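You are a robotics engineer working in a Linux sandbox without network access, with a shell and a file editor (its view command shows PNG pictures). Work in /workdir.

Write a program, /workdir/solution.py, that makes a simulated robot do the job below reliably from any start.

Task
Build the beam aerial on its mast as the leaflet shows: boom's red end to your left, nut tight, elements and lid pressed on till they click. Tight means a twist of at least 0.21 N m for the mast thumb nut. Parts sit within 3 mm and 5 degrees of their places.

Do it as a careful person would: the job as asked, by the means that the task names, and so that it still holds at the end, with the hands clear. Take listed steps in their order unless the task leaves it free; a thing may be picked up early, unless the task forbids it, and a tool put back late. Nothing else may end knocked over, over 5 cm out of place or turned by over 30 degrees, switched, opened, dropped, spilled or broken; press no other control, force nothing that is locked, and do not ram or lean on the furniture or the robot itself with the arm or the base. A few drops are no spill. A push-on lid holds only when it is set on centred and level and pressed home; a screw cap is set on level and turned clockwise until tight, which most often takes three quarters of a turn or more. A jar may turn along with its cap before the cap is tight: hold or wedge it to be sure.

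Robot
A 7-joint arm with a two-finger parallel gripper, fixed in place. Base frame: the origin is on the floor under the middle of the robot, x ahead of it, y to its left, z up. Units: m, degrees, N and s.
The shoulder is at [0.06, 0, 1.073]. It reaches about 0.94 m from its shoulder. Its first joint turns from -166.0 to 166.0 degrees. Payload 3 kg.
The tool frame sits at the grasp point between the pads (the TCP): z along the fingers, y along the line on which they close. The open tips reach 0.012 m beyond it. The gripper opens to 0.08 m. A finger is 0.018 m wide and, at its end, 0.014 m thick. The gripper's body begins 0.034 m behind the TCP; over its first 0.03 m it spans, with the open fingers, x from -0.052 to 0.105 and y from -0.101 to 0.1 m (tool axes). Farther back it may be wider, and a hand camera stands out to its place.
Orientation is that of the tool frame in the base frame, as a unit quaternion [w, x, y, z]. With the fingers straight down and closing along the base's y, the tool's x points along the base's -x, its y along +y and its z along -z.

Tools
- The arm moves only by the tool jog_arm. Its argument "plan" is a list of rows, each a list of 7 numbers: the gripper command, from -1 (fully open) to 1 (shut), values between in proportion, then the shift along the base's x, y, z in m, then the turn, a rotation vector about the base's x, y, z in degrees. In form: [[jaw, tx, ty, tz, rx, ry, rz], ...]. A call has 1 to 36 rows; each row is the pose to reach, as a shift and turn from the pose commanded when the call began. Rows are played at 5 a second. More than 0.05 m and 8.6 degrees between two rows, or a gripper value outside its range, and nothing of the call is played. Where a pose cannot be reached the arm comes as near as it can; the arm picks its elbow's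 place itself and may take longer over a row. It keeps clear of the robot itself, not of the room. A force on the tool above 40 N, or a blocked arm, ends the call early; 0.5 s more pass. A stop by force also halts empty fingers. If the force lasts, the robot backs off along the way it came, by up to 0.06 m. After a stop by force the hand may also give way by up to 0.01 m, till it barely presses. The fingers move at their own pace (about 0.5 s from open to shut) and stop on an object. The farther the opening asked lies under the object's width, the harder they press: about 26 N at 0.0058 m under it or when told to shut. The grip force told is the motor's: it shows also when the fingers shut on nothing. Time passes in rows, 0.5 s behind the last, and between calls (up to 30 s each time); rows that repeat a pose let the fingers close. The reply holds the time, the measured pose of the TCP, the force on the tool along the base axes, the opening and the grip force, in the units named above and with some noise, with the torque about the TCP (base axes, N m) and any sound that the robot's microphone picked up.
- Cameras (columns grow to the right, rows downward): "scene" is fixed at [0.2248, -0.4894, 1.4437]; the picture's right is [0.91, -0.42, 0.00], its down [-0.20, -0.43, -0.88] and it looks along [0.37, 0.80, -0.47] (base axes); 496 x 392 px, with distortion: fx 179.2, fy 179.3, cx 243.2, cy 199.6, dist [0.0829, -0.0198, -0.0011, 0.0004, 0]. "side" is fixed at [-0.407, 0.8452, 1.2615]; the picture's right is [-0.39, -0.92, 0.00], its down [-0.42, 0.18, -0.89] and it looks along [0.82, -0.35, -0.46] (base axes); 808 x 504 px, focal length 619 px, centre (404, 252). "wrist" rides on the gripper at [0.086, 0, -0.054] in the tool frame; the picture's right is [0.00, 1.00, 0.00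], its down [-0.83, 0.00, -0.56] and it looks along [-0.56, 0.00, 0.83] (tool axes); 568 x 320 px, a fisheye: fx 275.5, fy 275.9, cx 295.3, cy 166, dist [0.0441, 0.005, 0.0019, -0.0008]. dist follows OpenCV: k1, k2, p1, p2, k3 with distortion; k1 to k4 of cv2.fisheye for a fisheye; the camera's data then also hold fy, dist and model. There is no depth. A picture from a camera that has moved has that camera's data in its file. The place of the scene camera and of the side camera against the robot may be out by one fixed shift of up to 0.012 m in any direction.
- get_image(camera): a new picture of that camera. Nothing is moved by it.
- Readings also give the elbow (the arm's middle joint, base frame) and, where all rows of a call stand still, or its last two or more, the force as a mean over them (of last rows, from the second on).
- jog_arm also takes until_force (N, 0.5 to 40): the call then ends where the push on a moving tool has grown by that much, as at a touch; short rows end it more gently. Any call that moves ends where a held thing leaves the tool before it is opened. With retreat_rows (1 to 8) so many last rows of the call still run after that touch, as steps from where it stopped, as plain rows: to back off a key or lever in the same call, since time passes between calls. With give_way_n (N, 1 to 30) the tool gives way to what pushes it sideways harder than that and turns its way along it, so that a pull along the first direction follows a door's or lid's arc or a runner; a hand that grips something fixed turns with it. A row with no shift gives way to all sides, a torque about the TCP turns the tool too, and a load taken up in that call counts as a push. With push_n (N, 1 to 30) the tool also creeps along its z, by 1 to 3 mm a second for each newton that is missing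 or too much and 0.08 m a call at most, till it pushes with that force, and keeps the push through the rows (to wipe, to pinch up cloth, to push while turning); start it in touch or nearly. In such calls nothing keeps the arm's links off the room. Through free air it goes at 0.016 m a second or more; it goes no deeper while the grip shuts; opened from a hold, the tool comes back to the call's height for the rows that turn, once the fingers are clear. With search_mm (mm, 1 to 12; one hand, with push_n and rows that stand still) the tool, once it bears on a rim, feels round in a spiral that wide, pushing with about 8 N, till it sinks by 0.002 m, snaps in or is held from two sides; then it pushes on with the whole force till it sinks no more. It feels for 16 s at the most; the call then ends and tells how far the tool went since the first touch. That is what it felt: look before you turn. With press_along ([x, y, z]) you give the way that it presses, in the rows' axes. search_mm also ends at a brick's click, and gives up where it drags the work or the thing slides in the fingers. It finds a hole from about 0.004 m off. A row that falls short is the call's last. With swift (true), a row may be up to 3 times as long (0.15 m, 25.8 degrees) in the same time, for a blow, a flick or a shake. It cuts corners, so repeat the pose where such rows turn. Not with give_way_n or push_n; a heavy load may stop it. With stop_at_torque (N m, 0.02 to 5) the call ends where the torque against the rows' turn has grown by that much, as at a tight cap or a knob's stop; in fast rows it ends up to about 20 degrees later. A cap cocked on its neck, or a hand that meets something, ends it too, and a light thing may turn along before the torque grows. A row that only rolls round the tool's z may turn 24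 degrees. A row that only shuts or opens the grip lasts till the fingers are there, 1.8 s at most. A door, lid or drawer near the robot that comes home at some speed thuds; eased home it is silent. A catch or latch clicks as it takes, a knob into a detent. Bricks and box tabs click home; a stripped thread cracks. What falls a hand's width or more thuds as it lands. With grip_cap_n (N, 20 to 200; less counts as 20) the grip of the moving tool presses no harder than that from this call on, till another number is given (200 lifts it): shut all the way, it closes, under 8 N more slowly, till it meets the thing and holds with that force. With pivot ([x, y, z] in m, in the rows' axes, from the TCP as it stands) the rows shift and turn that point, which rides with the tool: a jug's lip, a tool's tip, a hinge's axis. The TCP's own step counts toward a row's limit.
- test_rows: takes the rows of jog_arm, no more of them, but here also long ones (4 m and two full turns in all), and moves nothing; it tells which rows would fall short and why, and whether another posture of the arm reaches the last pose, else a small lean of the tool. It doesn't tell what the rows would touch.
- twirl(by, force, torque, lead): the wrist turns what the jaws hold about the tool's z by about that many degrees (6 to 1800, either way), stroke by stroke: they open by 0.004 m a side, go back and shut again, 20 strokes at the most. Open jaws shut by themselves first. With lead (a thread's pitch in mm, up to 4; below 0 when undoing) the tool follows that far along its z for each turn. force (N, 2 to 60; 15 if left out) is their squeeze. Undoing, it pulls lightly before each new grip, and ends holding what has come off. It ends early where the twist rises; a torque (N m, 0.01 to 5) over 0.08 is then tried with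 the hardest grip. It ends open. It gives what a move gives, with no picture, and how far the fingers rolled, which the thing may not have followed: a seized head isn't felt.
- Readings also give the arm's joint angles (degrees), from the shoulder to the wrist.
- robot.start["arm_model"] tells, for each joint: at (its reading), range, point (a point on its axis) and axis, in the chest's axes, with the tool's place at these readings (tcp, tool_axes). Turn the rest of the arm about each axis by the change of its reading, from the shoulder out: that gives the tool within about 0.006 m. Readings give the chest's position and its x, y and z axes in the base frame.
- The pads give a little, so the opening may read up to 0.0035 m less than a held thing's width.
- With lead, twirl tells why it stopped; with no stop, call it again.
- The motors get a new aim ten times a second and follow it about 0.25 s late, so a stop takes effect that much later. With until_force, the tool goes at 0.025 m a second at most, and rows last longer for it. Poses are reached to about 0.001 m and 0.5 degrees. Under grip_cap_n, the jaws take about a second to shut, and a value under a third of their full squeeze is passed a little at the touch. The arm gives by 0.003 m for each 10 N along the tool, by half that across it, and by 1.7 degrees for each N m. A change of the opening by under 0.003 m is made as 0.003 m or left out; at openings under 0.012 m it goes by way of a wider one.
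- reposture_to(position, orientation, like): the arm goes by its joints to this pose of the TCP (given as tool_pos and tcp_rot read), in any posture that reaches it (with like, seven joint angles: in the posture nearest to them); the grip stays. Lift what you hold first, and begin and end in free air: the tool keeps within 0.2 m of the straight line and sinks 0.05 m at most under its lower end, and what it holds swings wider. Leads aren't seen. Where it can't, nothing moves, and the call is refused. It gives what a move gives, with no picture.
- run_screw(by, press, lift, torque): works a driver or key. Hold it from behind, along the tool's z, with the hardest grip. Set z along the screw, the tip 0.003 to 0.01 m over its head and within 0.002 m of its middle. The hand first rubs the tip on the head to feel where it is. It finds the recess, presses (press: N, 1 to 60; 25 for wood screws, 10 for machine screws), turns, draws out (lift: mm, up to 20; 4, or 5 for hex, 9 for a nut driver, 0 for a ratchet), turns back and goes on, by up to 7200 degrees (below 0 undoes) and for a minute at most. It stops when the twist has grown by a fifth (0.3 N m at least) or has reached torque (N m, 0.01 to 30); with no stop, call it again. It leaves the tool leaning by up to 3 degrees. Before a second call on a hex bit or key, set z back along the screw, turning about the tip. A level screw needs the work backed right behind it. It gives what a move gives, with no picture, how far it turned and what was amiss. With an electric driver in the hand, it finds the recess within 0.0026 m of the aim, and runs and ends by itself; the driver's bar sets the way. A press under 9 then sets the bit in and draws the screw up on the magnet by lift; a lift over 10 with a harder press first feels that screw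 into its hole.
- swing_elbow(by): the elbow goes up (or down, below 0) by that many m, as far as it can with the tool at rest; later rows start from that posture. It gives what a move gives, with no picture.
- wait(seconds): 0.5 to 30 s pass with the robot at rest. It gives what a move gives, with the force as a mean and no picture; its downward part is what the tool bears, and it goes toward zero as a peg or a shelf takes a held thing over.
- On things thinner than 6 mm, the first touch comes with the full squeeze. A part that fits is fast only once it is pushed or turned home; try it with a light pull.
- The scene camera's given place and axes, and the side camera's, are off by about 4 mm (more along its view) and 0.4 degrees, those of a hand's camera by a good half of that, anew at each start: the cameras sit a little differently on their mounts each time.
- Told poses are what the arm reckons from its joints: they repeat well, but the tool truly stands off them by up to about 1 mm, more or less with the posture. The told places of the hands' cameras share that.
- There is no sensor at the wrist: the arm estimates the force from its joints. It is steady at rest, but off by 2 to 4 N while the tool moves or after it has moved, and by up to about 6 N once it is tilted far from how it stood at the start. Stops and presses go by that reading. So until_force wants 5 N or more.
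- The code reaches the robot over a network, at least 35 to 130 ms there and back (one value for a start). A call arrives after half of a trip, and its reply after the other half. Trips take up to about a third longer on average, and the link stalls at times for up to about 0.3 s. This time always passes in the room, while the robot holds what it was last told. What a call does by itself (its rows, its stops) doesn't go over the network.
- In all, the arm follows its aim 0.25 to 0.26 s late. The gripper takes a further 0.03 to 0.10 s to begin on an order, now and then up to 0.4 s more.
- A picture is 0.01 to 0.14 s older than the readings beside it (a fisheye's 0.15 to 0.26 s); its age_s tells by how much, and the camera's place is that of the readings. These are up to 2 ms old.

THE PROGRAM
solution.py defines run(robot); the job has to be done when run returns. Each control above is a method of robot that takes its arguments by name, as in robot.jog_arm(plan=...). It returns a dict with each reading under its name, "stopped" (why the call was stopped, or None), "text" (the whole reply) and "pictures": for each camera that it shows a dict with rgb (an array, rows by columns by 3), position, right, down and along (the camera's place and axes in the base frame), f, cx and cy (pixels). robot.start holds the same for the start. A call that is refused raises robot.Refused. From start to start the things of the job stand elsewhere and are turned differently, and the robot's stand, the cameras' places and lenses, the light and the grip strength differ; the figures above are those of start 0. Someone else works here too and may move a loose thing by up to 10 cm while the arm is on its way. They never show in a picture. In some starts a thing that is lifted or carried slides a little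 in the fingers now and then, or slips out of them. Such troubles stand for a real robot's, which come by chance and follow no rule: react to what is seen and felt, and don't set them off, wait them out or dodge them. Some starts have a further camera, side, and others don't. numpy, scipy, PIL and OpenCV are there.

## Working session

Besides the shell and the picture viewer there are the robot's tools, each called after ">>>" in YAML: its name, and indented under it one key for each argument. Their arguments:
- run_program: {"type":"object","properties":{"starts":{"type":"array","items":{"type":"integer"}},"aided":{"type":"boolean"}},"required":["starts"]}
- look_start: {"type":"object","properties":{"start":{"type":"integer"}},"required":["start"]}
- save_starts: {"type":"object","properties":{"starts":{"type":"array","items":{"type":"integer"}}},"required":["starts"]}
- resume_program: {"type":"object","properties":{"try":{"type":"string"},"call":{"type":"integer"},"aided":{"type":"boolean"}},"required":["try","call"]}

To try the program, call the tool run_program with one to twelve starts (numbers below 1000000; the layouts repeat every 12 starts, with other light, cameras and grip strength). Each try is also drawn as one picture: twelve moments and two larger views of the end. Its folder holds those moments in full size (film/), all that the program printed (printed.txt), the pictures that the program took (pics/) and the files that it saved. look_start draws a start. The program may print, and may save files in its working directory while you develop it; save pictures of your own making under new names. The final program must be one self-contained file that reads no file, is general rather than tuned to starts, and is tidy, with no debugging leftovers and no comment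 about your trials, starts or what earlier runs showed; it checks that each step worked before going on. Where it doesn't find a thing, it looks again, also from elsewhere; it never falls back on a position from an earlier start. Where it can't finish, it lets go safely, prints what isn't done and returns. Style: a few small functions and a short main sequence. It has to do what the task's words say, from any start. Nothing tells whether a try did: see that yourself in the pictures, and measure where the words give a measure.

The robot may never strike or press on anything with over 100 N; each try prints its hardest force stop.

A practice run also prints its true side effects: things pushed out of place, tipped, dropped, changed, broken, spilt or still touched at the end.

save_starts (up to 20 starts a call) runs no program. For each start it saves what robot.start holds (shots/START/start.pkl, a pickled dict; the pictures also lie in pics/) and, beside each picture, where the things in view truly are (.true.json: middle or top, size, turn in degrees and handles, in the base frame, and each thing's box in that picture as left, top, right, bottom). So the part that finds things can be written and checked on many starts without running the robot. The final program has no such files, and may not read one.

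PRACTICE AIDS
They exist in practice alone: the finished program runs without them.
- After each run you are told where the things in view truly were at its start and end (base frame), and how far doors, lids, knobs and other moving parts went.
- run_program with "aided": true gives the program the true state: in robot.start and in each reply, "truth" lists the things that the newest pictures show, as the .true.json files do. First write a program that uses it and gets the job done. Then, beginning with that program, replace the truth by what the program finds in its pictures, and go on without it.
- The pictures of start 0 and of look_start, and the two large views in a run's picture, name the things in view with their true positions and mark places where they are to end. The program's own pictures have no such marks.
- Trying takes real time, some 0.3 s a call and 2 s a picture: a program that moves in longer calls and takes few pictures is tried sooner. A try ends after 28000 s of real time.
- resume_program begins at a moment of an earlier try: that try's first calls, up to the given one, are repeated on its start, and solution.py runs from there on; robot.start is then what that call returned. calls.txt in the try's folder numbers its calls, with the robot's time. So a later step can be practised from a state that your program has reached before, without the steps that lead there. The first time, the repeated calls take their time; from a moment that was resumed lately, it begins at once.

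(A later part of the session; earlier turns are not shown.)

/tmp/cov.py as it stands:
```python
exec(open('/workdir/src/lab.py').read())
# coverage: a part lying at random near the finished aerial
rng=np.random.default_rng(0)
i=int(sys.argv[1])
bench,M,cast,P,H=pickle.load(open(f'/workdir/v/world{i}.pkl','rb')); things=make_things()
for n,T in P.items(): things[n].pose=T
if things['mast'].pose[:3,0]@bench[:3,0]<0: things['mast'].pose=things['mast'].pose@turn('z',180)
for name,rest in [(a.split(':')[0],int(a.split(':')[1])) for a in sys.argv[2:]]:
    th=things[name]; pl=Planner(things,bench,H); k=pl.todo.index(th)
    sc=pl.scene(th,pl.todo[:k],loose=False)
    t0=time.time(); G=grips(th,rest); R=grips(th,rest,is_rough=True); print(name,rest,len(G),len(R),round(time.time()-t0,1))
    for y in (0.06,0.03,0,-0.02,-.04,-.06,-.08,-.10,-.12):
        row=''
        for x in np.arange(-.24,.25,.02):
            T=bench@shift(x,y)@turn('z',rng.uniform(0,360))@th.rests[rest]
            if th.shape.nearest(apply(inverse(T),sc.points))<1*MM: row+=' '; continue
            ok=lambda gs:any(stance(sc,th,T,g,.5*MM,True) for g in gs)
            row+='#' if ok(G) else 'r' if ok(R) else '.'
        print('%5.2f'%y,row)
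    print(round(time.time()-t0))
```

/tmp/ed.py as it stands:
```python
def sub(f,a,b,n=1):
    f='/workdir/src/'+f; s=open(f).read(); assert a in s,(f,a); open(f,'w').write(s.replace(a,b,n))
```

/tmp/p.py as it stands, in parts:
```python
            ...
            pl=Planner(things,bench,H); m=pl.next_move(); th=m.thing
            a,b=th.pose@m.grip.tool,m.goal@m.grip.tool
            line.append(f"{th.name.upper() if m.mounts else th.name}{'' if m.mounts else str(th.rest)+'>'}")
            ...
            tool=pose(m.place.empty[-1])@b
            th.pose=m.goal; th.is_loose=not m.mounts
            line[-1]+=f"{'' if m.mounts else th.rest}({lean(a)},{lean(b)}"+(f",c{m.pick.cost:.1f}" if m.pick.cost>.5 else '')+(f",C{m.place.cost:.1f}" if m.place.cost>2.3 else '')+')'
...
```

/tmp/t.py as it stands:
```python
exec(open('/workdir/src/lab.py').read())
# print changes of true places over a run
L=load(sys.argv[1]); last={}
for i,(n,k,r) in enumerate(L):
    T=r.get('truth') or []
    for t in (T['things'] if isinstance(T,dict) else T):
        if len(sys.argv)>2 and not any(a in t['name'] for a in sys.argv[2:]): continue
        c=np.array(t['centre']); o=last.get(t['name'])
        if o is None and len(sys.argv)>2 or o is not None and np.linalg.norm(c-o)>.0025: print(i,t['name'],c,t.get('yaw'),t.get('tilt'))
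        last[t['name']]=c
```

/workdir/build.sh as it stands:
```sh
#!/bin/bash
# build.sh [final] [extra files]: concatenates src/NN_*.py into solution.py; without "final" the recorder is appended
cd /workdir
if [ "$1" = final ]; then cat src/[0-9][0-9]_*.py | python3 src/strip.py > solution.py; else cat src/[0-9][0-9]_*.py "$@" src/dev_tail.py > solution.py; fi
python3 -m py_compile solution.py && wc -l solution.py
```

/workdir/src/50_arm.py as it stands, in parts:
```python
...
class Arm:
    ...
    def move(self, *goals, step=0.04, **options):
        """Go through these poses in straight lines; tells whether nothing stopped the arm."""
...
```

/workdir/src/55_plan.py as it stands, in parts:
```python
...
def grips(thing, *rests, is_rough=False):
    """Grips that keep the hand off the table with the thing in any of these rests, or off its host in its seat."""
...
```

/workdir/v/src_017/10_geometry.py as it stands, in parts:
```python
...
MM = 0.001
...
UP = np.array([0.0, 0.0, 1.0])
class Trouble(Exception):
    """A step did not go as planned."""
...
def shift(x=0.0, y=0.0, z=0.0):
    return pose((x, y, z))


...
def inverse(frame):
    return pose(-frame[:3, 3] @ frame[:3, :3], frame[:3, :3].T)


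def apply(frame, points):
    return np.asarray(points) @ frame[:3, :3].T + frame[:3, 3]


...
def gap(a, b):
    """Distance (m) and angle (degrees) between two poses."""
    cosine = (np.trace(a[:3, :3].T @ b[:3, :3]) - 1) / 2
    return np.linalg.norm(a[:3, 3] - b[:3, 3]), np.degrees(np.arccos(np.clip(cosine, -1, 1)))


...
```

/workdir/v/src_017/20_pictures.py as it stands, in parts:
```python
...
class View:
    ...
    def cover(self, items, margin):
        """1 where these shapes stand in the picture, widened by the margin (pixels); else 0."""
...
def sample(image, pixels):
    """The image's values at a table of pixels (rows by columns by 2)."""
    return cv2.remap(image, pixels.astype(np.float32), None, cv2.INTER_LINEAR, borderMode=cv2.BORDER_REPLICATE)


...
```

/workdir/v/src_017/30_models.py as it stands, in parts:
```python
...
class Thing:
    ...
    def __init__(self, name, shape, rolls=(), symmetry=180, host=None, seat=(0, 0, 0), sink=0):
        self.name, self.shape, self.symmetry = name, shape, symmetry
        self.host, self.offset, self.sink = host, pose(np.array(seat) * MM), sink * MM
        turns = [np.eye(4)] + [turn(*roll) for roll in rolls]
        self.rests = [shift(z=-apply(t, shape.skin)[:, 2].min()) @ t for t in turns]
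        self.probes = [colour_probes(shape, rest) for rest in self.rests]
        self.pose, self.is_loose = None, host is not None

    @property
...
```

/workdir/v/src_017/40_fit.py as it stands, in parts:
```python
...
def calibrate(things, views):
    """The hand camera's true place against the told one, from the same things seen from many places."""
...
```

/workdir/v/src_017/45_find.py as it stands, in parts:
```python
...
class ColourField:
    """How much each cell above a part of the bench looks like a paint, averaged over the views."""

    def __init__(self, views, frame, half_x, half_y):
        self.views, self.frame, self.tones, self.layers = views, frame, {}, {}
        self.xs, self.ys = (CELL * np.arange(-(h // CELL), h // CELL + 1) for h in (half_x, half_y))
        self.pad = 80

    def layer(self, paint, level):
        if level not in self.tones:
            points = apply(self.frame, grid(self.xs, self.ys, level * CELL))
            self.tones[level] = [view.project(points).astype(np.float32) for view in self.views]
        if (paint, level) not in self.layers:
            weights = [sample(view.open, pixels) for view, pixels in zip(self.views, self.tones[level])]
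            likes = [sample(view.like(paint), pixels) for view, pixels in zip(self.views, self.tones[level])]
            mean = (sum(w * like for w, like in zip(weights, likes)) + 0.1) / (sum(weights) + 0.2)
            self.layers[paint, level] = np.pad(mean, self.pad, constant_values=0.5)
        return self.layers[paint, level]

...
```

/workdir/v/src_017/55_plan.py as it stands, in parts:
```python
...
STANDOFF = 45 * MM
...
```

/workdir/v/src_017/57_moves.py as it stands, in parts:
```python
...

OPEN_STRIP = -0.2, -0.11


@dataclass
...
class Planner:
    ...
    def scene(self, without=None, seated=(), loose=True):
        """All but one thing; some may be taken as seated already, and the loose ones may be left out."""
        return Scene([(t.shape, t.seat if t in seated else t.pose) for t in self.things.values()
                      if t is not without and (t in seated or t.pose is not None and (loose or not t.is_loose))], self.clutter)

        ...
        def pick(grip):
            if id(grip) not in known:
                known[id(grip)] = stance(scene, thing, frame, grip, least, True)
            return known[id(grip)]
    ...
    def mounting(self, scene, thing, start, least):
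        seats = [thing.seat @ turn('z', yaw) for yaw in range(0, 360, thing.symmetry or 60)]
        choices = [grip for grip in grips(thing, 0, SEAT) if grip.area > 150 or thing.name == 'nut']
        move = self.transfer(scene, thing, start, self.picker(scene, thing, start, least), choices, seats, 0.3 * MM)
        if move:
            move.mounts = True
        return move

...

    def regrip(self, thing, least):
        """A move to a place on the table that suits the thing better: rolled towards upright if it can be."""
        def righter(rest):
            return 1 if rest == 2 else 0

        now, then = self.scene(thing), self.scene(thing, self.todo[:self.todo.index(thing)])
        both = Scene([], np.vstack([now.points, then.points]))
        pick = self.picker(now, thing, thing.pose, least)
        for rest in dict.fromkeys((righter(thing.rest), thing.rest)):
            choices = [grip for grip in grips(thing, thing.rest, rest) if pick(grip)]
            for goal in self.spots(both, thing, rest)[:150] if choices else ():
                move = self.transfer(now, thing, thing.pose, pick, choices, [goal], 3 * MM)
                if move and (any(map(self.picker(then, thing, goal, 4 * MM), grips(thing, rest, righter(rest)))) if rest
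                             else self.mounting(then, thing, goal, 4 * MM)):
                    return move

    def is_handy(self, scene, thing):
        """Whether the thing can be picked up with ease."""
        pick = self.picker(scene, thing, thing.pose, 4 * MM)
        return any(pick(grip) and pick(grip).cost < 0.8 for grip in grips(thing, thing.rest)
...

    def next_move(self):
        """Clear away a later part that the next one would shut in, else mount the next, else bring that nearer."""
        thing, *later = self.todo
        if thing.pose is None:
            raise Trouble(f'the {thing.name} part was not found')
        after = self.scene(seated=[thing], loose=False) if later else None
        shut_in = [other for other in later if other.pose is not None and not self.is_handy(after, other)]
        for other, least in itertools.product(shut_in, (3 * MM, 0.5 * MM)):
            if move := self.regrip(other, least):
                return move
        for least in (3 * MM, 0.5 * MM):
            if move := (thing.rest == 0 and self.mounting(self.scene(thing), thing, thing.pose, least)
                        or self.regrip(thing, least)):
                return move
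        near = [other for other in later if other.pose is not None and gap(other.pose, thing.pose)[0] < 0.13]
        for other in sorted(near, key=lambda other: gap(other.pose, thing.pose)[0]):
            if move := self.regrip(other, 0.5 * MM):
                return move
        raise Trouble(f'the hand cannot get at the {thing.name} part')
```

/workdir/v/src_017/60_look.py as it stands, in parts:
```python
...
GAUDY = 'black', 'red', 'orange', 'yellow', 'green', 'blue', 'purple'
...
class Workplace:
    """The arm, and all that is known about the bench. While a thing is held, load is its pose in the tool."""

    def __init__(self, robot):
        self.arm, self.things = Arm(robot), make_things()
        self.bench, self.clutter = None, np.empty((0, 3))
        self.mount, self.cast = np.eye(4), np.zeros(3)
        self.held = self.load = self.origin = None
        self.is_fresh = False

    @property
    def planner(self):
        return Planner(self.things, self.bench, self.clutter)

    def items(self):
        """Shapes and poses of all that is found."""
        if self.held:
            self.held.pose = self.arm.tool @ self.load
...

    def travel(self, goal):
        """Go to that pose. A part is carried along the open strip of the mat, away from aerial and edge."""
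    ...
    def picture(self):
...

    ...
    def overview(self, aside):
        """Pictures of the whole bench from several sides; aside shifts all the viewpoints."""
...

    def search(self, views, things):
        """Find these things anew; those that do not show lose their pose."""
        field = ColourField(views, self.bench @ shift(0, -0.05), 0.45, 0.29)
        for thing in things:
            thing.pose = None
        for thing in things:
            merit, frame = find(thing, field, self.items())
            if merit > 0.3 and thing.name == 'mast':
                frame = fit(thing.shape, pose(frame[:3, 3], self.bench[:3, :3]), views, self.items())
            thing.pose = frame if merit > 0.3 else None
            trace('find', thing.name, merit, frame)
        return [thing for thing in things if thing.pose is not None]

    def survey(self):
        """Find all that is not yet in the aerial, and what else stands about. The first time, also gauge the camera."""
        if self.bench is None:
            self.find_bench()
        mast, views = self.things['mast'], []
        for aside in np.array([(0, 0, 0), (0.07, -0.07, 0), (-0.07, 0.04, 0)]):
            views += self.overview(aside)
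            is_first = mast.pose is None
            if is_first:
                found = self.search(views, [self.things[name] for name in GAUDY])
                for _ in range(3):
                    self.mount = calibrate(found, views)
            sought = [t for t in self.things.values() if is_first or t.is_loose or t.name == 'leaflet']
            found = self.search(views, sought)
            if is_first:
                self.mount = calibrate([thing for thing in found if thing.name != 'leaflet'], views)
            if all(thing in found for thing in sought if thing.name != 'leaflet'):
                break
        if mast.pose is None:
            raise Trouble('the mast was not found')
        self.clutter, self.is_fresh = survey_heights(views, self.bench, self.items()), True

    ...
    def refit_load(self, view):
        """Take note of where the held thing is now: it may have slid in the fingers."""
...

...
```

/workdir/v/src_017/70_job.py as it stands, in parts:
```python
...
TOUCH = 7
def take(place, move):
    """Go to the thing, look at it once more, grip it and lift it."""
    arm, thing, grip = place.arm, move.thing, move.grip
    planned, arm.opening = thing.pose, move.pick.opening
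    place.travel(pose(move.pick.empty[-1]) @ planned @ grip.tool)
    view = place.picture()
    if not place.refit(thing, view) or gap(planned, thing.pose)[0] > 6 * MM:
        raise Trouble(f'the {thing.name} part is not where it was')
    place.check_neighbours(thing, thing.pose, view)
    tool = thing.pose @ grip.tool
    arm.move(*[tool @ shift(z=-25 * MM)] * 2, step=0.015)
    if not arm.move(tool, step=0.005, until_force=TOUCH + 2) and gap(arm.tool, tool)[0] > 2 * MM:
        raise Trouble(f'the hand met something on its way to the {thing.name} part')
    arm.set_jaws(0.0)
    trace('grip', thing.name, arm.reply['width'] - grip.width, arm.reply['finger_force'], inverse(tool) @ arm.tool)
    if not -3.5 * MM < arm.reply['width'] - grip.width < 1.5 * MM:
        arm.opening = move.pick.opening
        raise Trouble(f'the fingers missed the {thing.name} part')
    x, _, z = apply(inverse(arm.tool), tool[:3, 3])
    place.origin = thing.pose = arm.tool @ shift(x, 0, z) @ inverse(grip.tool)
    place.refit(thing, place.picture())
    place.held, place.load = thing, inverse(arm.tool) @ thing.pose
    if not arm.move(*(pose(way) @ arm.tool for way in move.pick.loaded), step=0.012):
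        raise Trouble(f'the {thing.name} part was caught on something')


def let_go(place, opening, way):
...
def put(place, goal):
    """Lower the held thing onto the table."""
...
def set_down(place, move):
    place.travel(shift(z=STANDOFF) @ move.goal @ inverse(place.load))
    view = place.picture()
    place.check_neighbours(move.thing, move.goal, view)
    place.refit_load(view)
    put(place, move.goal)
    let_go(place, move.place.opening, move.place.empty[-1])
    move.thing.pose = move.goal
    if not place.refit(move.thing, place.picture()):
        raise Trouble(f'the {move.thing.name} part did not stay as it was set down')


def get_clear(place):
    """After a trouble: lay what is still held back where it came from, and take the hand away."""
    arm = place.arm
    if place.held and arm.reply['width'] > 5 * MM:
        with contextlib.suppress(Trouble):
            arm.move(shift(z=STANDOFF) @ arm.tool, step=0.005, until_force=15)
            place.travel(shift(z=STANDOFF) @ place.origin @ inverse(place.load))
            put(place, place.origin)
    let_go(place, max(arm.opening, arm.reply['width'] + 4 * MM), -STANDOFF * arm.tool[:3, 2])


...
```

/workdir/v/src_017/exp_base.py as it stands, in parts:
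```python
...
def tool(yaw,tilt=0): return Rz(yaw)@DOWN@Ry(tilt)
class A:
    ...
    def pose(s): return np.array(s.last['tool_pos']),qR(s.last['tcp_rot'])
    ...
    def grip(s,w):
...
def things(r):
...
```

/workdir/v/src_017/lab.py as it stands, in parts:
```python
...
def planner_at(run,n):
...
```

```bash
cd /workdir && export OMP_NUM_THREADS=1 OPENBLAS_NUM_THREADS=1 && python3 - <<'EOF'
exec(open('/tmp/ed.py').read())
sub('30_models.py','''        self.pose, self.is_loose = None, host is not None
''','''        self.pose, self.is_loose, self.times_moved = None, host is not None, 0
''')
sub('57_moves.py','''    def regrip(self, thing, least):
''','''    def regrip(self, thing, least, is_rough=False):
''')
sub('57_moves.py','''        for rest in dict.fromkeys((righter(thing.rest), thing.rest)):
            choices = [grip for grip in grips(thing, thing.rest, rest) if pick(grip)]
''','''        for rest in dict.fromkeys((thing.rest if is_rough else righter(thing.rest), thing.rest)):
            choices = [grip for grip in grips(thing, thing.rest, rest, is_rough=is_rough) if pick(grip)]
''')
s=open('/workdir/src/57_moves.py').read()
a=s.index('    def next_move(self):')
s=s[:a]+'''    def fetch(self, things):
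        """A move that brings one of the things into the open, with a rough grip if no other will do."""
        for is_rough, thing, least in itertools.product((False, True), things, LEAST_ROOM):
            if move := self.regrip(thing, least, is_rough):
                return move

    def advance(self, thing):
        """A move that mounts the thing, or else makes it ready for that."""
        may_move = thing.times_moved < 10
        for least in LEAST_ROOM:
            if move := (thing.rest == 0 and self.mounting(self.scene(thing), thing, thing.pose, least)
                        or may_move and self.regrip(thing, least)):
                return move
        return may_move and self.fetch([thing])

    def next_move(self):
        """Clear away a later part that the next one would shut in, else go on with the next, else make room for that."""
        thing, *later = self.todo
        if thing.pose is None:
            raise Trouble(f'the {thing.name} part was not found')
        later = [other for other in later if other.pose is not None and other.times_moved < 4]
        after = self.scene(seated=[thing], loose=False)
        shut_in = [other for other in later if not self.is_handy(after, other)]
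        near = [other for other in later if gap(other.pose, thing.pose)[0] < 0.13 and other.times_moved < 2]
        near.sort(key=lambda other: gap(other.pose, thing.pose)[0])
        if move := self.fetch(shut_in) or self.advance(thing) or self.fetch(near):
            return move
        raise Trouble(f'the hand cannot get at the {thing.name} part')
'''
open('/workdir/src/57_moves.py','w').write(s)
sub('57_moves.py','''OPEN_STRIP = -0.2, -0.11
''','''OPEN_STRIP = -0.2, -0.11
LEAST_ROOM = 3 * MM, 0.5 * MM
''')
sub('70_job.py','''    place.travel(pose(move.pick.empty[-1]) @ planned @ grip.tool)''','''    place.travel(pose(move.pick.empty[-1]) @ planned @ grip.aim)''')
sub('70_job.py','''    tool = thing.pose @ grip.tool
''','''    tool = thing.pose @ grip.aim
''')
sub('70_job.py','''    if not -3.5 * MM < arm.reply['width'] - grip.width < 1.5 * MM:''','''    if not grip.width - 3.5 * MM < arm.reply['width'] < grip.span + 1.5 * MM:''')
sub('70_job.py','''    place.origin = thing.pose = arm.tool @ shift(x, 0, z) @ inverse(grip.tool)
''','''    has_turned = arm.reply['width'] < grip.width + 1.5 * MM
    place.origin = thing.pose = arm.tool @ shift(x, 0, z) @ inverse(grip.tool if has_turned else grip.aim)
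''')
sub('70_job.py','''    place.refit_load(view)
    put(place, move.goal)
    let_go(place, move.place.opening, move.place.empty[-1])
    move.thing.pose = move.goal
''','''    if not move.grip.is_rough:
        place.refit_load(view)
    put(place, goal)
    let_go(place, max(move.place.opening, place.arm.reply['width'] + 6 * MM), move.place.empty[-1])
    move.thing.pose = goal
''')
sub('70_job.py','''    place.travel(shift(z=STANDOFF) @ move.goal @ inverse(place.load))
    view = place.picture()
    place.check_neighbours''','''    goal = move.goal @ move.grip.tool @ place.load if move.grip.is_rough else move.goal
    move.thing.times_moved += 1
    place.travel(shift(z=STANDOFF) @ goal @ inverse(place.load))
    view = place.picture()
    place.check_neighbours''')
s=open('/tmp/p.py').read()
s=s.replace("th.pose=m.goal;","th.pose=m.goal; th.times_moved+=1; line[-1]+='~R~'*m.grip.is_rough;").replace('a,b=th.pose@m.grip.tool,','a,b=th.pose@m.grip.aim,')
open('/tmp/p.py','w').write(s)
EOF
bash /tmp/par.sh /tmp/p.py | cut -c1-420; cat > /tmp/nm.py <<'EOF'
exec(open('/workdir/src/lab.py').read())
for a in sys.argv[1:]:
    run,n=a.split(':'); P=planner_at(run,int(n)); t0=time.time(); m=P.next_move(); g=m.grip; T=inverse(P.bench)@m.thing.pose@g.aim
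    print(a,round(time.time()-t0,1),m.thing.name,m.mounts,g.is_rough,'w %.1f span %.1f area %d'%(g.width*1e3,g.span*1e3,g.area),'tcp',T[:3,3],'z',T[:3,2],'x',T[:3,0],m.pick,apply(inverse(P.bench),m.goal[:3,3]))
EOF
python3 /tmp/nm.py 017_start14:367 016_start4:79
```

```text
0 31 17 room 10 green0>0(20,20) blue0>0(30,30,c1.2) lid0>0(40,40,c1.3) BOOM(0,0) NUT(0,0) WHITE(20,20) BLACK(-15,-15) red1>1(0,0) red1>0(-30,60) RED(-10,-10) orange1>0(55,-35) ORANGE(-5,-5) YELLOW(0,0) GREEN(0,0) BLUE(0,0) PURPLE(0,0) LID(-10,-10)
1 30 18 room 9 nut0>0(0,0) lid0>0(30,30) BOOM(0,0) NUT(0,0) orange1>1(0,0) WHITE(-10,-10) BLACK(-5,-5) red1>1(0,0) red1>0(55,-35,c0.9) RED(0,0) orange1>0(-30,60,c1.0) ORANGE(0,0) YELLOW(-5,-5) GREEN(0,0) blue1>0(-35,55) BLUE(0,0) PURPLE(0,0) LID(0,0)
2 38 20 room 10 green1>1(20,20) BOOM(0,0) NUT(0,0) WHITE(-10,-10) BLACK(0,0) yellow0>0(20,20) red1>1(0,0) red1>0(-35,55) RED(0,0) orange1>1(0,0) orange1>0(55,-35) ORANGE(0,0) YELLOW(0,0) green1>0(55,-35) GREEN(0,0) blue1>1(0,0) blue1>0(-35,55) BLUE(0,0) PURPLE(0,0) LID(-10,-10)
3 40 22 room 10 nut0>0(-5,-5) lid0>0(-10,-10) BOOM(0,0) NUT(0,0) white1>1(0,0) white1>0(-30,60,c1.4) WHITE(-5,-5) BLACK(0,0) green0>0(20,20,c0.8) red1>1(0,0) red1>0(-30,60,c1.4) RED(0,0) orange1>1(0,0) orange1>0(55,-35) ORANGE(0,0) yellow1>1(0,0,c1.0) yellow1>0(-30,60,c0.8) YELLOW(0,0) GREEN(0,0) BLUE(0,0) PURPLE(0,0) LID(0,0)
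4 29 17 room 10 white1>0(-30,60,c0.6) lid0>0(-25,-25,c1.1) BOOM(0,0) NUT(0,0,c1.3) WHITE(-5,-5) BLACK(-25,-25,c0.6) red1>1(25,25) red1>0(-35,55) RED(0,0) orange1>1(10,10) orange1>0(55,-35) ORANGE(0,0) YELLOW(0,0) GREEN(0,0) BLUE(0,0) PURPLE(0,0) LID(10,10)
5 31 18 room 12 white1>1(25,25,c1.4) orange1>0(-30,60) yellow0>0(15,15,c1.0) lid0>0(0,0,c1.6) BOOM(0,0) NUT(0,0) white1>0(-35,55) WHITE(-10,-10,c1.3) BLACK(-5,-5,c0.9) red1>1(0,0) red1>0(-35,55,c0.7) RED(0,0) ORANGE(0,0) YELLOW(0,0) GREEN(0,0) BLUE(0,0) PURPLE(0,0) LID(0,0)
6 33 22 room 8 nut0>0(0,0) BOOM(0,0) NUT(0,0) WHITE(0,0) BLACK(0,0) red1>1(0,0) red1>0(-30,60) RED(0,0) yellow0>0(-20,-20,c0.8) orange1>1(0,0) orange1>0(55,-35) ORANGE(0,0) YELLOW(-5,-5) GREEN(0,0) BLUE(0,0) purple1>1(5,5) purple1>0(55,-35,c1.3) PURPLE(-5,-5) lid2>2(-5,-5) lid2>1(50,-40) lid1>0(60,-30) LID(0,0)
7 24 20 room 11 nut0>0(-25,-25,c0.9) blue0>0(-15,-15) BOOM(0,0) NUT(0,0) lid0>0(0,0,c0.9) WHITE(-15,-15) BLACK(0,0) red1>1(0,0) red1>0(55,-35) RED(-10,-10) orange1>1(-5,-5) orange1>0(-35,55) ORANGE(0,0) yellow1>1(-5,-5) yellow1>0(-35,55) YELLOW(0,0) GREEN(0,0) BLUE(-10,-10) PURPLE(-15,-15,C2.5) LID(0,0)
8 40 23 room 12 lid0>0(40,40,c1.2) BOOM(0,0) nut0>0(15,15) NUT(0,0) white1>1(10,10) white1>0(-35,55) WHITE(-5,-5) BLACK(0,0) red1>1(0,0) red1>0(55,-35,c1.1) RED(0,0) purple1>1(-5,-5) orange1>1(-5,-5) orange1>0(55,-35) ORANGE(0,0) YELLOW(0,0) GREEN(0,0) blue1>1(-5,-5) blue1>0(55,-35,c1.0) BLUE(0,0) purple1>0(55,-35) PURPLE(0,0) LID(0,0)
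9 34 20 room 10 black0>0(-10,-10) blue0>0(0,0) lid0>0(30,30,c1.5) BOOM(0,0) NUT(0,0) WHITE(-15,-15) BLACK(-10,-10) red1>1(0,0) red1>0(-35,55) RED(-5,-5) orange1>1(0,0) orange1>0(55,-35) ORANGE(0,0) YELLOW(0,0) GREEN(0,0) BLUE(-5,-5) purple1>1(0,0) purple1>0(-30,60,c1.0) PURPLE(0,0) LID(-10,-10)
10 34 20 room 8 white1>1(0,0) yellow1>1(10,10) lid0>0(-20,-20) BOOM(0,0) NUT(0,0) orange1>1(0,0) white1>0(-35,55) WHITE(-10,-10) BLACK(-5,-5) red1>1(10,10) red1>0(-35,55) RED(0,0) orange1>0(55,-35) ORANGE(0,0) yellow1>0(-30,60) YELLOW(0,0) GREEN(0,0) BLUE(0,0) PURPLE(0,0) LID(0,0)
11 31 17 room 12 BOOM(0,0) NUT(0,0) lid0>0(20,20,c1.8) WHITE(0,0) purple0>0(20,20,c1.3) BLACK(-15,-15) RED(0,0) orange1>1(0,0) orange1>0(55,-35) ORANGE(0,0) YELLOW(0,0) green1>0(50,-40) GREEN(0,0) blue1>0(-35,55) BLUE(0,0) PURPLE(0,0) LID(-5,-5)
017_start14:367 3.2 green False True w 24.6 span 58.4 area 115 tcp [-0.169 -0.061  0.017] z [ 0.366  0.673 -0.643] x [0.307 0.565 0.766] Stance(opening=np.float64(0.07241451767885532), cost=np.float64(0.8243820043067023), empty=[array([-0.033, -0.01 ,  0.029])], loaded=[array([-0.033, -0.01 ,  0.029])]) [-0.15  -0.135  0.01 ]
016_start4:79 2.6 lid False True w 37.6 span 37.6 area 110 tcp [-0.016  0.052  0.014] z [-0.  0. -1.] x [-0.046 -0.999 -0.   ] Stance(opening=np.float64(0.0516), cost=np.float64(0.5336354468577159), empty=[array([ 0.   , -0.   ,  0.045])], loaded=[array([0.   , 0.   , 0.045])]) [ 0.18 -0.21  0.  ]
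```

```bash
cd /workdir && export OMP_NUM_THREADS=1 OPENBLAS_NUM_THREADS=1 && cat runs/017_*/trace.txt | grep ' grip ' | awk '{print $4,$5}' | sed 's/mm//' | python3 -c "
import sys,collections,numpy as np
d=collections.defaultdict(list)
for l in sys.stdin: a,b=l.split(); d[a].append(float(b))
for k,v in d.items(): print(k,min(v),np.median(v),max(v))"
python3 - <<'EOF'
exec(open('/tmp/ed.py').read())
sub('70_job.py','''    planned, arm.opening = thing.pose, move.pick.opening
    place.travel(pose(move.pick.empty[-1]) @ planned @ grip.aim)''','''    planned, arm.opening, place.retreat = thing.pose, move.pick.opening, move.pick.empty[-1]
    place.travel(pose(place.retreat) @ planned @ grip.aim)''')
sub('70_job.py','''    place.origin = thing.pose = arm.tool''','''    thing.pose = arm.tool''')
sub('70_job.py','''    if not arm.move(*(pose(way) @ arm.tool for way in move.pick.loaded), step=0.012):''','''    place.lift = [pose(way) @ arm.tool for way in (np.zeros(3), *move.pick.loaded)]
    if not arm.move(*place.lift[1:], step=0.012):''')
sub('70_job.py','''    if place.held and arm.reply['width'] > 5 * MM:
        with contextlib.suppress(Trouble):
            arm.move(shift(z=STANDOFF) @ arm.tool, step=0.005, until_force=15)
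            place.travel(shift(z=STANDOFF) @ place.origin @ inverse(place.load))
            put(place, place.origin)
    let_go(place, max(arm.opening, arm.reply['width'] + 4 * MM), -STANDOFF * arm.tool[:3, 2])
''','''    if place.held and arm.reply['width'] > 1 * MM:
        with contextlib.suppress(Trouble, arm.robot.Refused):
            if gap(arm.tool, place.lift[0])[0] > gap(place.lift[-1], place.lift[0])[0]:
                arm.move(shift(z=STANDOFF) @ arm.tool, step=0.005, until_force=15)
                place.travel(place.lift[-1])
            arm.move(*place.lift[-2::-1], step=0.005, until_force=TOUCH)
    let_go(place, max(arm.opening, arm.reply['width'] + 4 * MM), place.retreat)
    place.retreat = 0.02 * UP
''')
sub('60_look.py','''    """The arm, and all that is known about the bench. While a thing is held, load is its pose in the tool."""
''','''    """The arm, and all that is known about the bench.

    While a thing is held, load is its pose in the tool, and lift the poses by which it was taken up.
    Retreat is the shift that takes the hand away from there.
    """
''')
sub('60_look.py','''        self.held = self.load = self.origin = None
''','''        self.held, self.load, self.lift, self.retreat = None, None, [], 0.02 * UP
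''')
sub('60_look.py','''        field = ColourField(views, self.bench @ shift(0, -0.05), 0.45, 0.29)
        for thing in things:
            thing.pose = None
''','''        for thing in things:
            thing.pose = None
        field = ColourField(views, self.bench @ shift(0, -0.05), 0.45, 0.29, self.items())
''')
sub('45_find.py','''    """How much each cell above a part of the bench looks like a paint, averaged over the views."""

    def __init__(self, views, frame, half_x, half_y):
        self.views, self.frame, self.tones, self.layers = views, frame, {}, {}
''','''    """How much each cell above a part of the bench looks like a paint, in the views where no known thing hides it."""

    def __init__(self, views, frame, half_x, half_y, known):
        self.views, self.frame, self.pixels, self.layers = views, frame, {}, {}
        self.open = [view.open * (1 - view.cover(known, 1)) for view in views]
''')
sub('45_find.py','''            weights = [sample(view.open, pixels) for view, pixels in zip(self.views, self.tones[level])]''','''            weights = [sample(mask, pixels) for mask, pixels in zip(self.open, self.tones[level])]''')
sub('45_find.py','self.tones','self.pixels',9)
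EOF
cat resume.sh; sed -n '/^def put/,/^def get_clear/p' src/70_job.py; ./resume.sh 017_start14 367
```

```text
white -0.7 -0.2 0.3
yellow -0.5 -0.3 0.3
lid -0.4 0.0 0.1
boom -0.4 -0.3 -0.2
nut -1.0 -0.8 0.1
orange -0.7 -0.4 0.4
black -0.6 -0.15000000000000002 0.1
red -0.6 -0.2 0.2
green -0.6 -0.35 0.0
blue -0.5 -0.35 0.1
purple -0.6 -0.35 0.1
#!/bin/bash
# resume.sh RUN CALL [extra files]: builds solution.py with the state that RUN had at that call
cd /workdir; r=$1; c=$2; shift; shift
echo "_STATE = '$(base64 -w0 runs/$r/state$c.pkl)'" > /tmp/state.py; ./build.sh /tmp/state.py "$@"
def put(place, goal):
    """Lower the held thing onto the table."""
    tool = goal @ inverse(place.load)
    place.arm.move(*[shift(z=25 * MM) @ tool] * 2, step=0.012)
    place.arm.move(shift(z=-1 * MM) @ tool, step=0.004, until_force=TOUCH)
    trace('down', place.held.name, place.arm.stopped is not None, pose(place.arm.tool[:3, 3] - tool[:3, 3]))


def set_down(place, move):
    goal = move.goal @ move.grip.tool @ place.load if move.grip.is_rough else move.goal
    move.thing.times_moved += 1
    place.travel(shift(z=STANDOFF) @ goal @ inverse(place.load))
    view = place.picture()
    place.check_neighbours(move.thing, move.goal, view)
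    if not move.grip.is_rough:
        place.refit_load(view)
    put(place, goal)
    let_go(place, max(move.place.opening, place.arm.reply['width'] + 6 * MM), move.place.empty[-1])
    move.thing.pose = goal
    if not place.refit(move.thing, place.picture()):
        raise Trouble(f'the {move.thing.name} part did not stay as it was set down')


def get_clear(place):
1422 solution.py
```

>>> resume_program:
  try: "017_start14"
  call: 367
  aided: true

```text
start 14: the program ran to its end; ended at 1143 s after 199 calls; force stops 0; side effects: none; picture: runs/020_start14/film.png
truly, at the start (base frame, m): aerial boom middle [0.211, 0.464, 0.747], turned -43.0 degrees; mast thumb nut middle [0.589, 0.503, 0.747], turned -138.0 degrees; white reflector element middle [0.343, 0.484, 0.753], turned -49.0 degrees; black dipole element middle [0.244, 0.607, 0.757], turned -42.0 degrees; red director element middle [0.461, 0.324, 0.75], turned 53.0 degrees; orange director element middle [0.088, 0.728, 0.75], turned 13.0 degrees; yellow director element middle [0.363, 0.586, 0.753], turned -52.0 degrees; green director element middle [0.248, 0.735, 0.75], turned -13.0 degrees; blue director element middle [0.471, 0.437, 0.75], turned -148.0 degrees; purple director element middle [0.268, 0.56, 0.753], turned -52.0 degrees; dipole lid middle [0.154, 0.778, 0.746], turned -152.0 degrees
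truly, at the end (base frame, m): aerial boom middle [0.39, 0.649, 0.807], turned -44.0 degrees; mast thumb nut middle [0.392, 0.647, 0.822], turned -51.0 degrees; white reflector element middle [0.265, 0.772, 0.817], turned -44.0 degrees; black dipole element middle [0.298, 0.739, 0.821], turned -44.0 degrees; red director element middle [0.331, 0.707, 0.817], turned 136.0 degrees; orange director element middle [0.363, 0.676, 0.817], turned -44.0 degrees; yellow director element middle [0.423, 0.617, 0.817], turned 136.0 degrees; green director element middle [0.455, 0.585, 0.817], turned -45.0 degrees; blue director element middle [0.488, 0.553, 0.817], turned -45.0 degrees; purple director element middle [0.521, 0.521, 0.817], turned -44.0 degrees; dipole lid middle [0.298, 0.739, 0.836], turned -45.0 degrees; beam aerial leaflet middle [0.492, 0.791, 0.873], turned -29.0 degrees; blue test plug middle [0.116, 0.843, 0.746], turned -45.0 degrees; blue test plug middle [0.08, 0.88, 0.746], turned -45.0 degrees; blue test lead middle [0.013, 0.777, 0.743]; black test plug middle [0.042, 0.917, 0.746], turned -45.0 degrees
the green part did not stay as it was set down; looking again
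The aerial is built.
```

```bash
cd /workdir && export OMP_NUM_THREADS=1 OPENBLAS_NUM_THREADS=1 && head -22 runs/020_start14/trace.txt | cut -c1-170; cat /tmp/v.py; python3 /tmp/t.py 020_start14 green | head -12; ./resume.sh 016_start4 79
```

```text
0 0 move green rest 1 lean 50 50 w25 a115.50000000000003 open 72 39 cost 0.8 0.3
0 0 route 31 0.12 0.70 13.7mm
4 823 refit green 0.64 199.00 [ 0.  -0.   0.5][ 0.1  0.  -0. ]
7 828 grip green 7.4mm 24.00 [ 0.2 -0.2 -0.7][-0.3 -0.1 -0.2]
9 829 refit green 0.17 89.00 [-0.   0.1  0.5][ 0.7 -0.   0. ]
10 830 route 8 0.07 0.62 17.0mm
15 838 down green False [-0.5  0.8  0.6][0. 0. 0.]
19 841 refit green 0.15 197.00 [0.  1.3 0.5][3.5 0.  0. ]
19 841 TROUBLE the green part did not stay as it was set down
21 844 route 23 0.18 1.39 17.0mm
24 851 route 8 0.24 1.81 17.0mm
27 855 route 7 0.20 0.98 17.0mm
30 859 route 11 0.20 0.98 17.0mm
33 864 route 7 0.20 2.00 17.0mm
36 868 route 9 0.19 1.22 17.0mm
39 872 route 13 0.15 1.23 17.0mm
42 877 route 13 0.15 2.00 17.0mm
45 882 find leaflet 0.70 [446.9 710.1 740.9][  0.   -0.  -29.5]
45 882 find green 0.57 [180.6 648.8 749.8][-77.7  63.4  77.7]
45 882 find blue 0.60 [481.6 442.9 749.8][ 109.3   31.1 -109.3]
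45 882 find purple 0.61 [267.5 559.3 740. ][ -0.   -0.  127.2]
45 882 find lid 0.76 [153.5 776.9 740. ][-0.   0.  28.4]
exec(open('/workdir/src/lab.py').read())
# v.py out run:call ... : sheet of raw wrist pictures
ims=[]; logs={}
for a in sys.argv[1:]:
    run,i=a.split(':'); L=logs.setdefault(run,None) or load(run); logs[run]=L
    im=bgr(view_at(L,int(i))); cv2.putText(im,a,(5,15),0,.5,(0,255,255)); ims.append(im)
while len(ims)%2: ims.append(0*ims[0])
cv2.imwrite('/tmp/v.png',np.vstack([np.hstack(ims[i:i+2]) for i in range(0,len(ims),2)]))
0 green director element [0.224 0.726 0.75 ] 154.0 90
7 green director element [0.223 0.723 0.75 ] 84.0 90
10 green director element [0.191 0.713 0.779] 87.0 90
11 green director element [0.179 0.66  0.795] -53.0 90
14 green director element [0.179 0.66  0.774] -43.0 90
15 green director element [0.178 0.661 0.75 ] 40.0 90
54 green director element [0.178 0.661 0.795] -144.0 90
55 green director element [0.167 0.65  0.795] -49.0 90
58 green director element [0.168 0.65  0.774] -48.0 90
59 green director element [0.168 0.65  0.75 ] 90.0 90
72 green director element [0.167 0.65  0.795] 26.0 90
73 green director element [0.181 0.605 0.796] -45.0 1
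1422 solution.py
```

>>> resume_program:
  try: "016_start4"
  call: 79
  aided: true

```text
start 4: the program ran to its end; ended at 938 s after 360 calls; force stops 0; side effects: none; picture: runs/021_start4/film.png
truly, at the start (base frame, m): aerial boom middle [0.197, 0.5, 0.747], turned -44.0 degrees; mast thumb nut middle [0.568, 0.599, 0.747], turned 85.0 degrees; white reflector element middle [0.504, 0.482, 0.75], turned 24.0 degrees; black dipole element middle [0.309, 0.611, 0.757], turned 129.0 degrees; red director element middle [0.522, 0.323, 0.75], turned 78.0 degrees; orange director element middle [0.146, 0.675, 0.75], turned 119.0 degrees; yellow director element middle [0.388, 0.514, 0.753], turned -38.0 degrees; green director element middle [0.234, 0.635, 0.753], turned -57.0 degrees; blue director element middle [0.397, 0.43, 0.753], turned -43.0 degrees; purple director element middle [0.302, 0.512, 0.753], turned -28.0 degrees; dipole lid middle [0.414, 0.777, 0.746], turned -106.0 degrees; blue test lead middle [0.048, 0.741, 0.743]; black test lead middle [-0.026, 0.815, 0.743]; blue test plug middle [0.152, 0.808, 0.746], turned -45.0 degrees; blue test plug middle [0.115, 0.845, 0.746], turned -45.0 degrees
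truly, at the end (base frame, m): aerial boom middle [0.426, 0.614, 0.807], turned -44.0 degrees; mast thumb nut middle [0.428, 0.612, 0.822], turned -6.0 degrees; white reflector element middle [0.301, 0.736, 0.817], turned 136.0 degrees; black dipole element middle [0.334, 0.703, 0.821], turned -44.0 degrees; red director element middle [0.367, 0.671, 0.817], turned 136.0 degrees; orange director element middle [0.398, 0.641, 0.817], turned 136.0 degrees; yellow director element middle [0.458, 0.582, 0.817], turned -44.0 degrees; green director element middle [0.491, 0.55, 0.817], turned -44.0 degrees; blue director element middle [0.524, 0.518, 0.817], turned -44.0 degrees; purple director element middle [0.557, 0.486, 0.817], turned -44.0 degrees; dipole lid middle [0.334, 0.703, 0.836], turned -45.0 degrees; blue test plug middle [0.152, 0.808, 0.746], turned -45.0 degrees; beam aerial leaflet middle [0.568, 0.848, 0.873], turned -42.0 degrees; blue test plug middle [0.115, 0.845, 0.746], turned -45.0 degrees; blue test lead middle [0.048, 0.741, 0.743]; black test plug middle [0.077, 0.882, 0.746], turned -45.0 degrees
The aerial is built.
```

```bash
cd /workdir && export OMP_NUM_THREADS=1 OPENBLAS_NUM_THREADS=1 && grep -n -A3 'lid rest' runs/021_start4/trace.txt | head -8 | cut -c1-150; python3 - <<'EOF'
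exec(open('/tmp/ed.py').read())
sub('60_look.py','''    def search(self, views, things):
        """Find these things anew; those that do not show lose their pose."""''','''    def search(self, views, things, least):
        """Find these things anew; those that do not show with the least merit lose their pose."""''')
sub('60_look.py','''            if merit > 0.3 and thing.name == 'mast':''','''            if merit > least and thing.name == 'mast':''')
sub('60_look.py','''frame if merit > 0.3 else None''','''frame if merit > least else None''')
sub('60_look.py','''        for aside in np.array([(0, 0, 0), (0.07, -0.07, 0), (-0.07, 0.04, 0)]):
            views += self.overview(aside)''','''        for aside, least in (((0, 0, 0), 0.43), ((0.07, -0.07, 0), 0.4), ((-0.07, 0.04, 0), 0.3)):
            views += self.overview(np.array(aside))''')
sub('60_look.py','''for name in GAUDY])''','''for name in GAUDY], 0.24)''')
sub('60_look.py','''            found = self.search(views, sought)''','''            found = self.search(views, sought, least)''')
EOF
sed -n '/def survey(self)/,/def sighting/p' src/60_look.py; cat /tmp/f.py
```

```text
1:0 0 move lid rest 0 lean 0 0 w38 a110.0 open 52 52 cost 0.5 0.0
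2-0 0 route 14 0.11 0.66 11.0mm
3-3 152 refit lid 0.49 65.60 [-0.  -0.1  0. ][-0.  -0.   0.1]
4-6 158 grip lid -0.1mm 23.60 [-0.1  0.7 -0.7][0. 0. 0.]
    def survey(self):
        """Find all that is not yet in the aerial, and what else stands about. The first time, also gauge the camera."""
        if self.bench is None:
            self.find_bench()
        mast, views = self.things['mast'], []
        for aside, least in (((0, 0, 0), 0.43), ((0.07, -0.07, 0), 0.4), ((-0.07, 0.04, 0), 0.3)):
            views += self.overview(np.array(aside))
            is_first = mast.pose is None
            if is_first:
                found = self.search(views, [self.things[name] for name in GAUDY], 0.24)
                for _ in range(3):
                    self.mount = calibrate(found, views)
            sought = [t for t in self.things.values() if is_first or t.is_loose or t.name == 'leaflet']
            found = self.search(views, sought, least)
            if is_first:
                self.mount = calibrate([thing for thing in found if thing.name != 'leaflet'], views)
            if all(thing in found for thing in sought if thing.name != 'leaflet'):
                break
        if mast.pose is None:
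            raise Trouble('the mast was not found')
        self.clutter, self.is_fresh = survey_heights(views, self.bench, self.items()), True

    def sighting(self, thing, view):
# find test on survey datasets: all things against truth
exec(open('/workdir/src/lab.py').read())
for i in sys.argv[1:]:
    L=load(f'009_start{i}'); bench,M,cast,P,H=pickle.load(open(f'/workdir/v/world{i}.pkl','rb')); things=make_things()
    V=[View(L[j][2]['pictures']['wrist'],M,cast,v.blockers) for j,v in zip([j for j,l in enumerate(L) if l[0]=='get_image' and l[1]['camera']=='wrist'],views_of(L))]
    field=ColourField(V,bench@shift(0,-.05),.45,.29); out=[]
    for n in ('nut','lid'):
        items=[(things[k].shape,p) for k,p in P.items() if k!=n]
        m,f=find(things[n],field,items); things[n].pose=f; sc=[]
        for r,rest in enumerate(things[n].rests):
            if abs(rest[2,2])>.9:
                g=fit(things[n].shape,shift(*apply(f,things[n].shape.middle)[:2],TABLE)@turn('z',heading(f[:3,1])-90)@rest,V,items); sc.append(np.round(edge_support(things[n].shape,g,V,items),2).tolist())
        out.append(f'{n} {m:.2f} rest {things[n].rest} {sc}')
    print(i,out)
```

```bash
cd /workdir && export OMP_NUM_THREADS=1 OPENBLAS_NUM_THREADS=1 && grep 'find leaflet' runs/017_start23/trace.txt; python3 - <<'EOF'
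exec(open('/tmp/ed.py').read())
sub('60_look.py','''        mast, views = self.things['mast'], []
''','''        mast, leaflet, views = self.things['mast'], self.things['leaflet'], []
''')
sub('60_look.py','''            sought = [t for t in self.things.values() if is_first or t.is_loose or t.name == 'leaflet']
            found = self.search(views, sought, least)
            if is_first:
                self.mount = calibrate([thing for thing in found if thing.name != 'leaflet'], views)
            if all(thing in found for thing in sought if thing.name != 'leaflet'):
                break
''','''            stood, sought = leaflet.pose, [t for t in self.things.values() if is_first or t.is_loose or t is leaflet]
            found = self.search(views, sought, least)
            if leaflet not in found:
                leaflet.pose = stood
            if is_first:
                self.mount = calibrate([thing for thing in found if thing is not leaflet], views)
            if all(thing.pose is not None for thing in sought):
                break
''')
EOF
./build.sh
```

```text
24 35 find leaflet 0.71 [556.6 592.6 740.9][  0.   -0.  -28.4]
120 402 find leaflet 0.63 [556.8 592.7 740.9][  0.   -0.  -28.4]
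429 933 find leaflet 0.38 [744.1 493.4 740.9][  0.    0.  -27.4]
1423 solution.py
```

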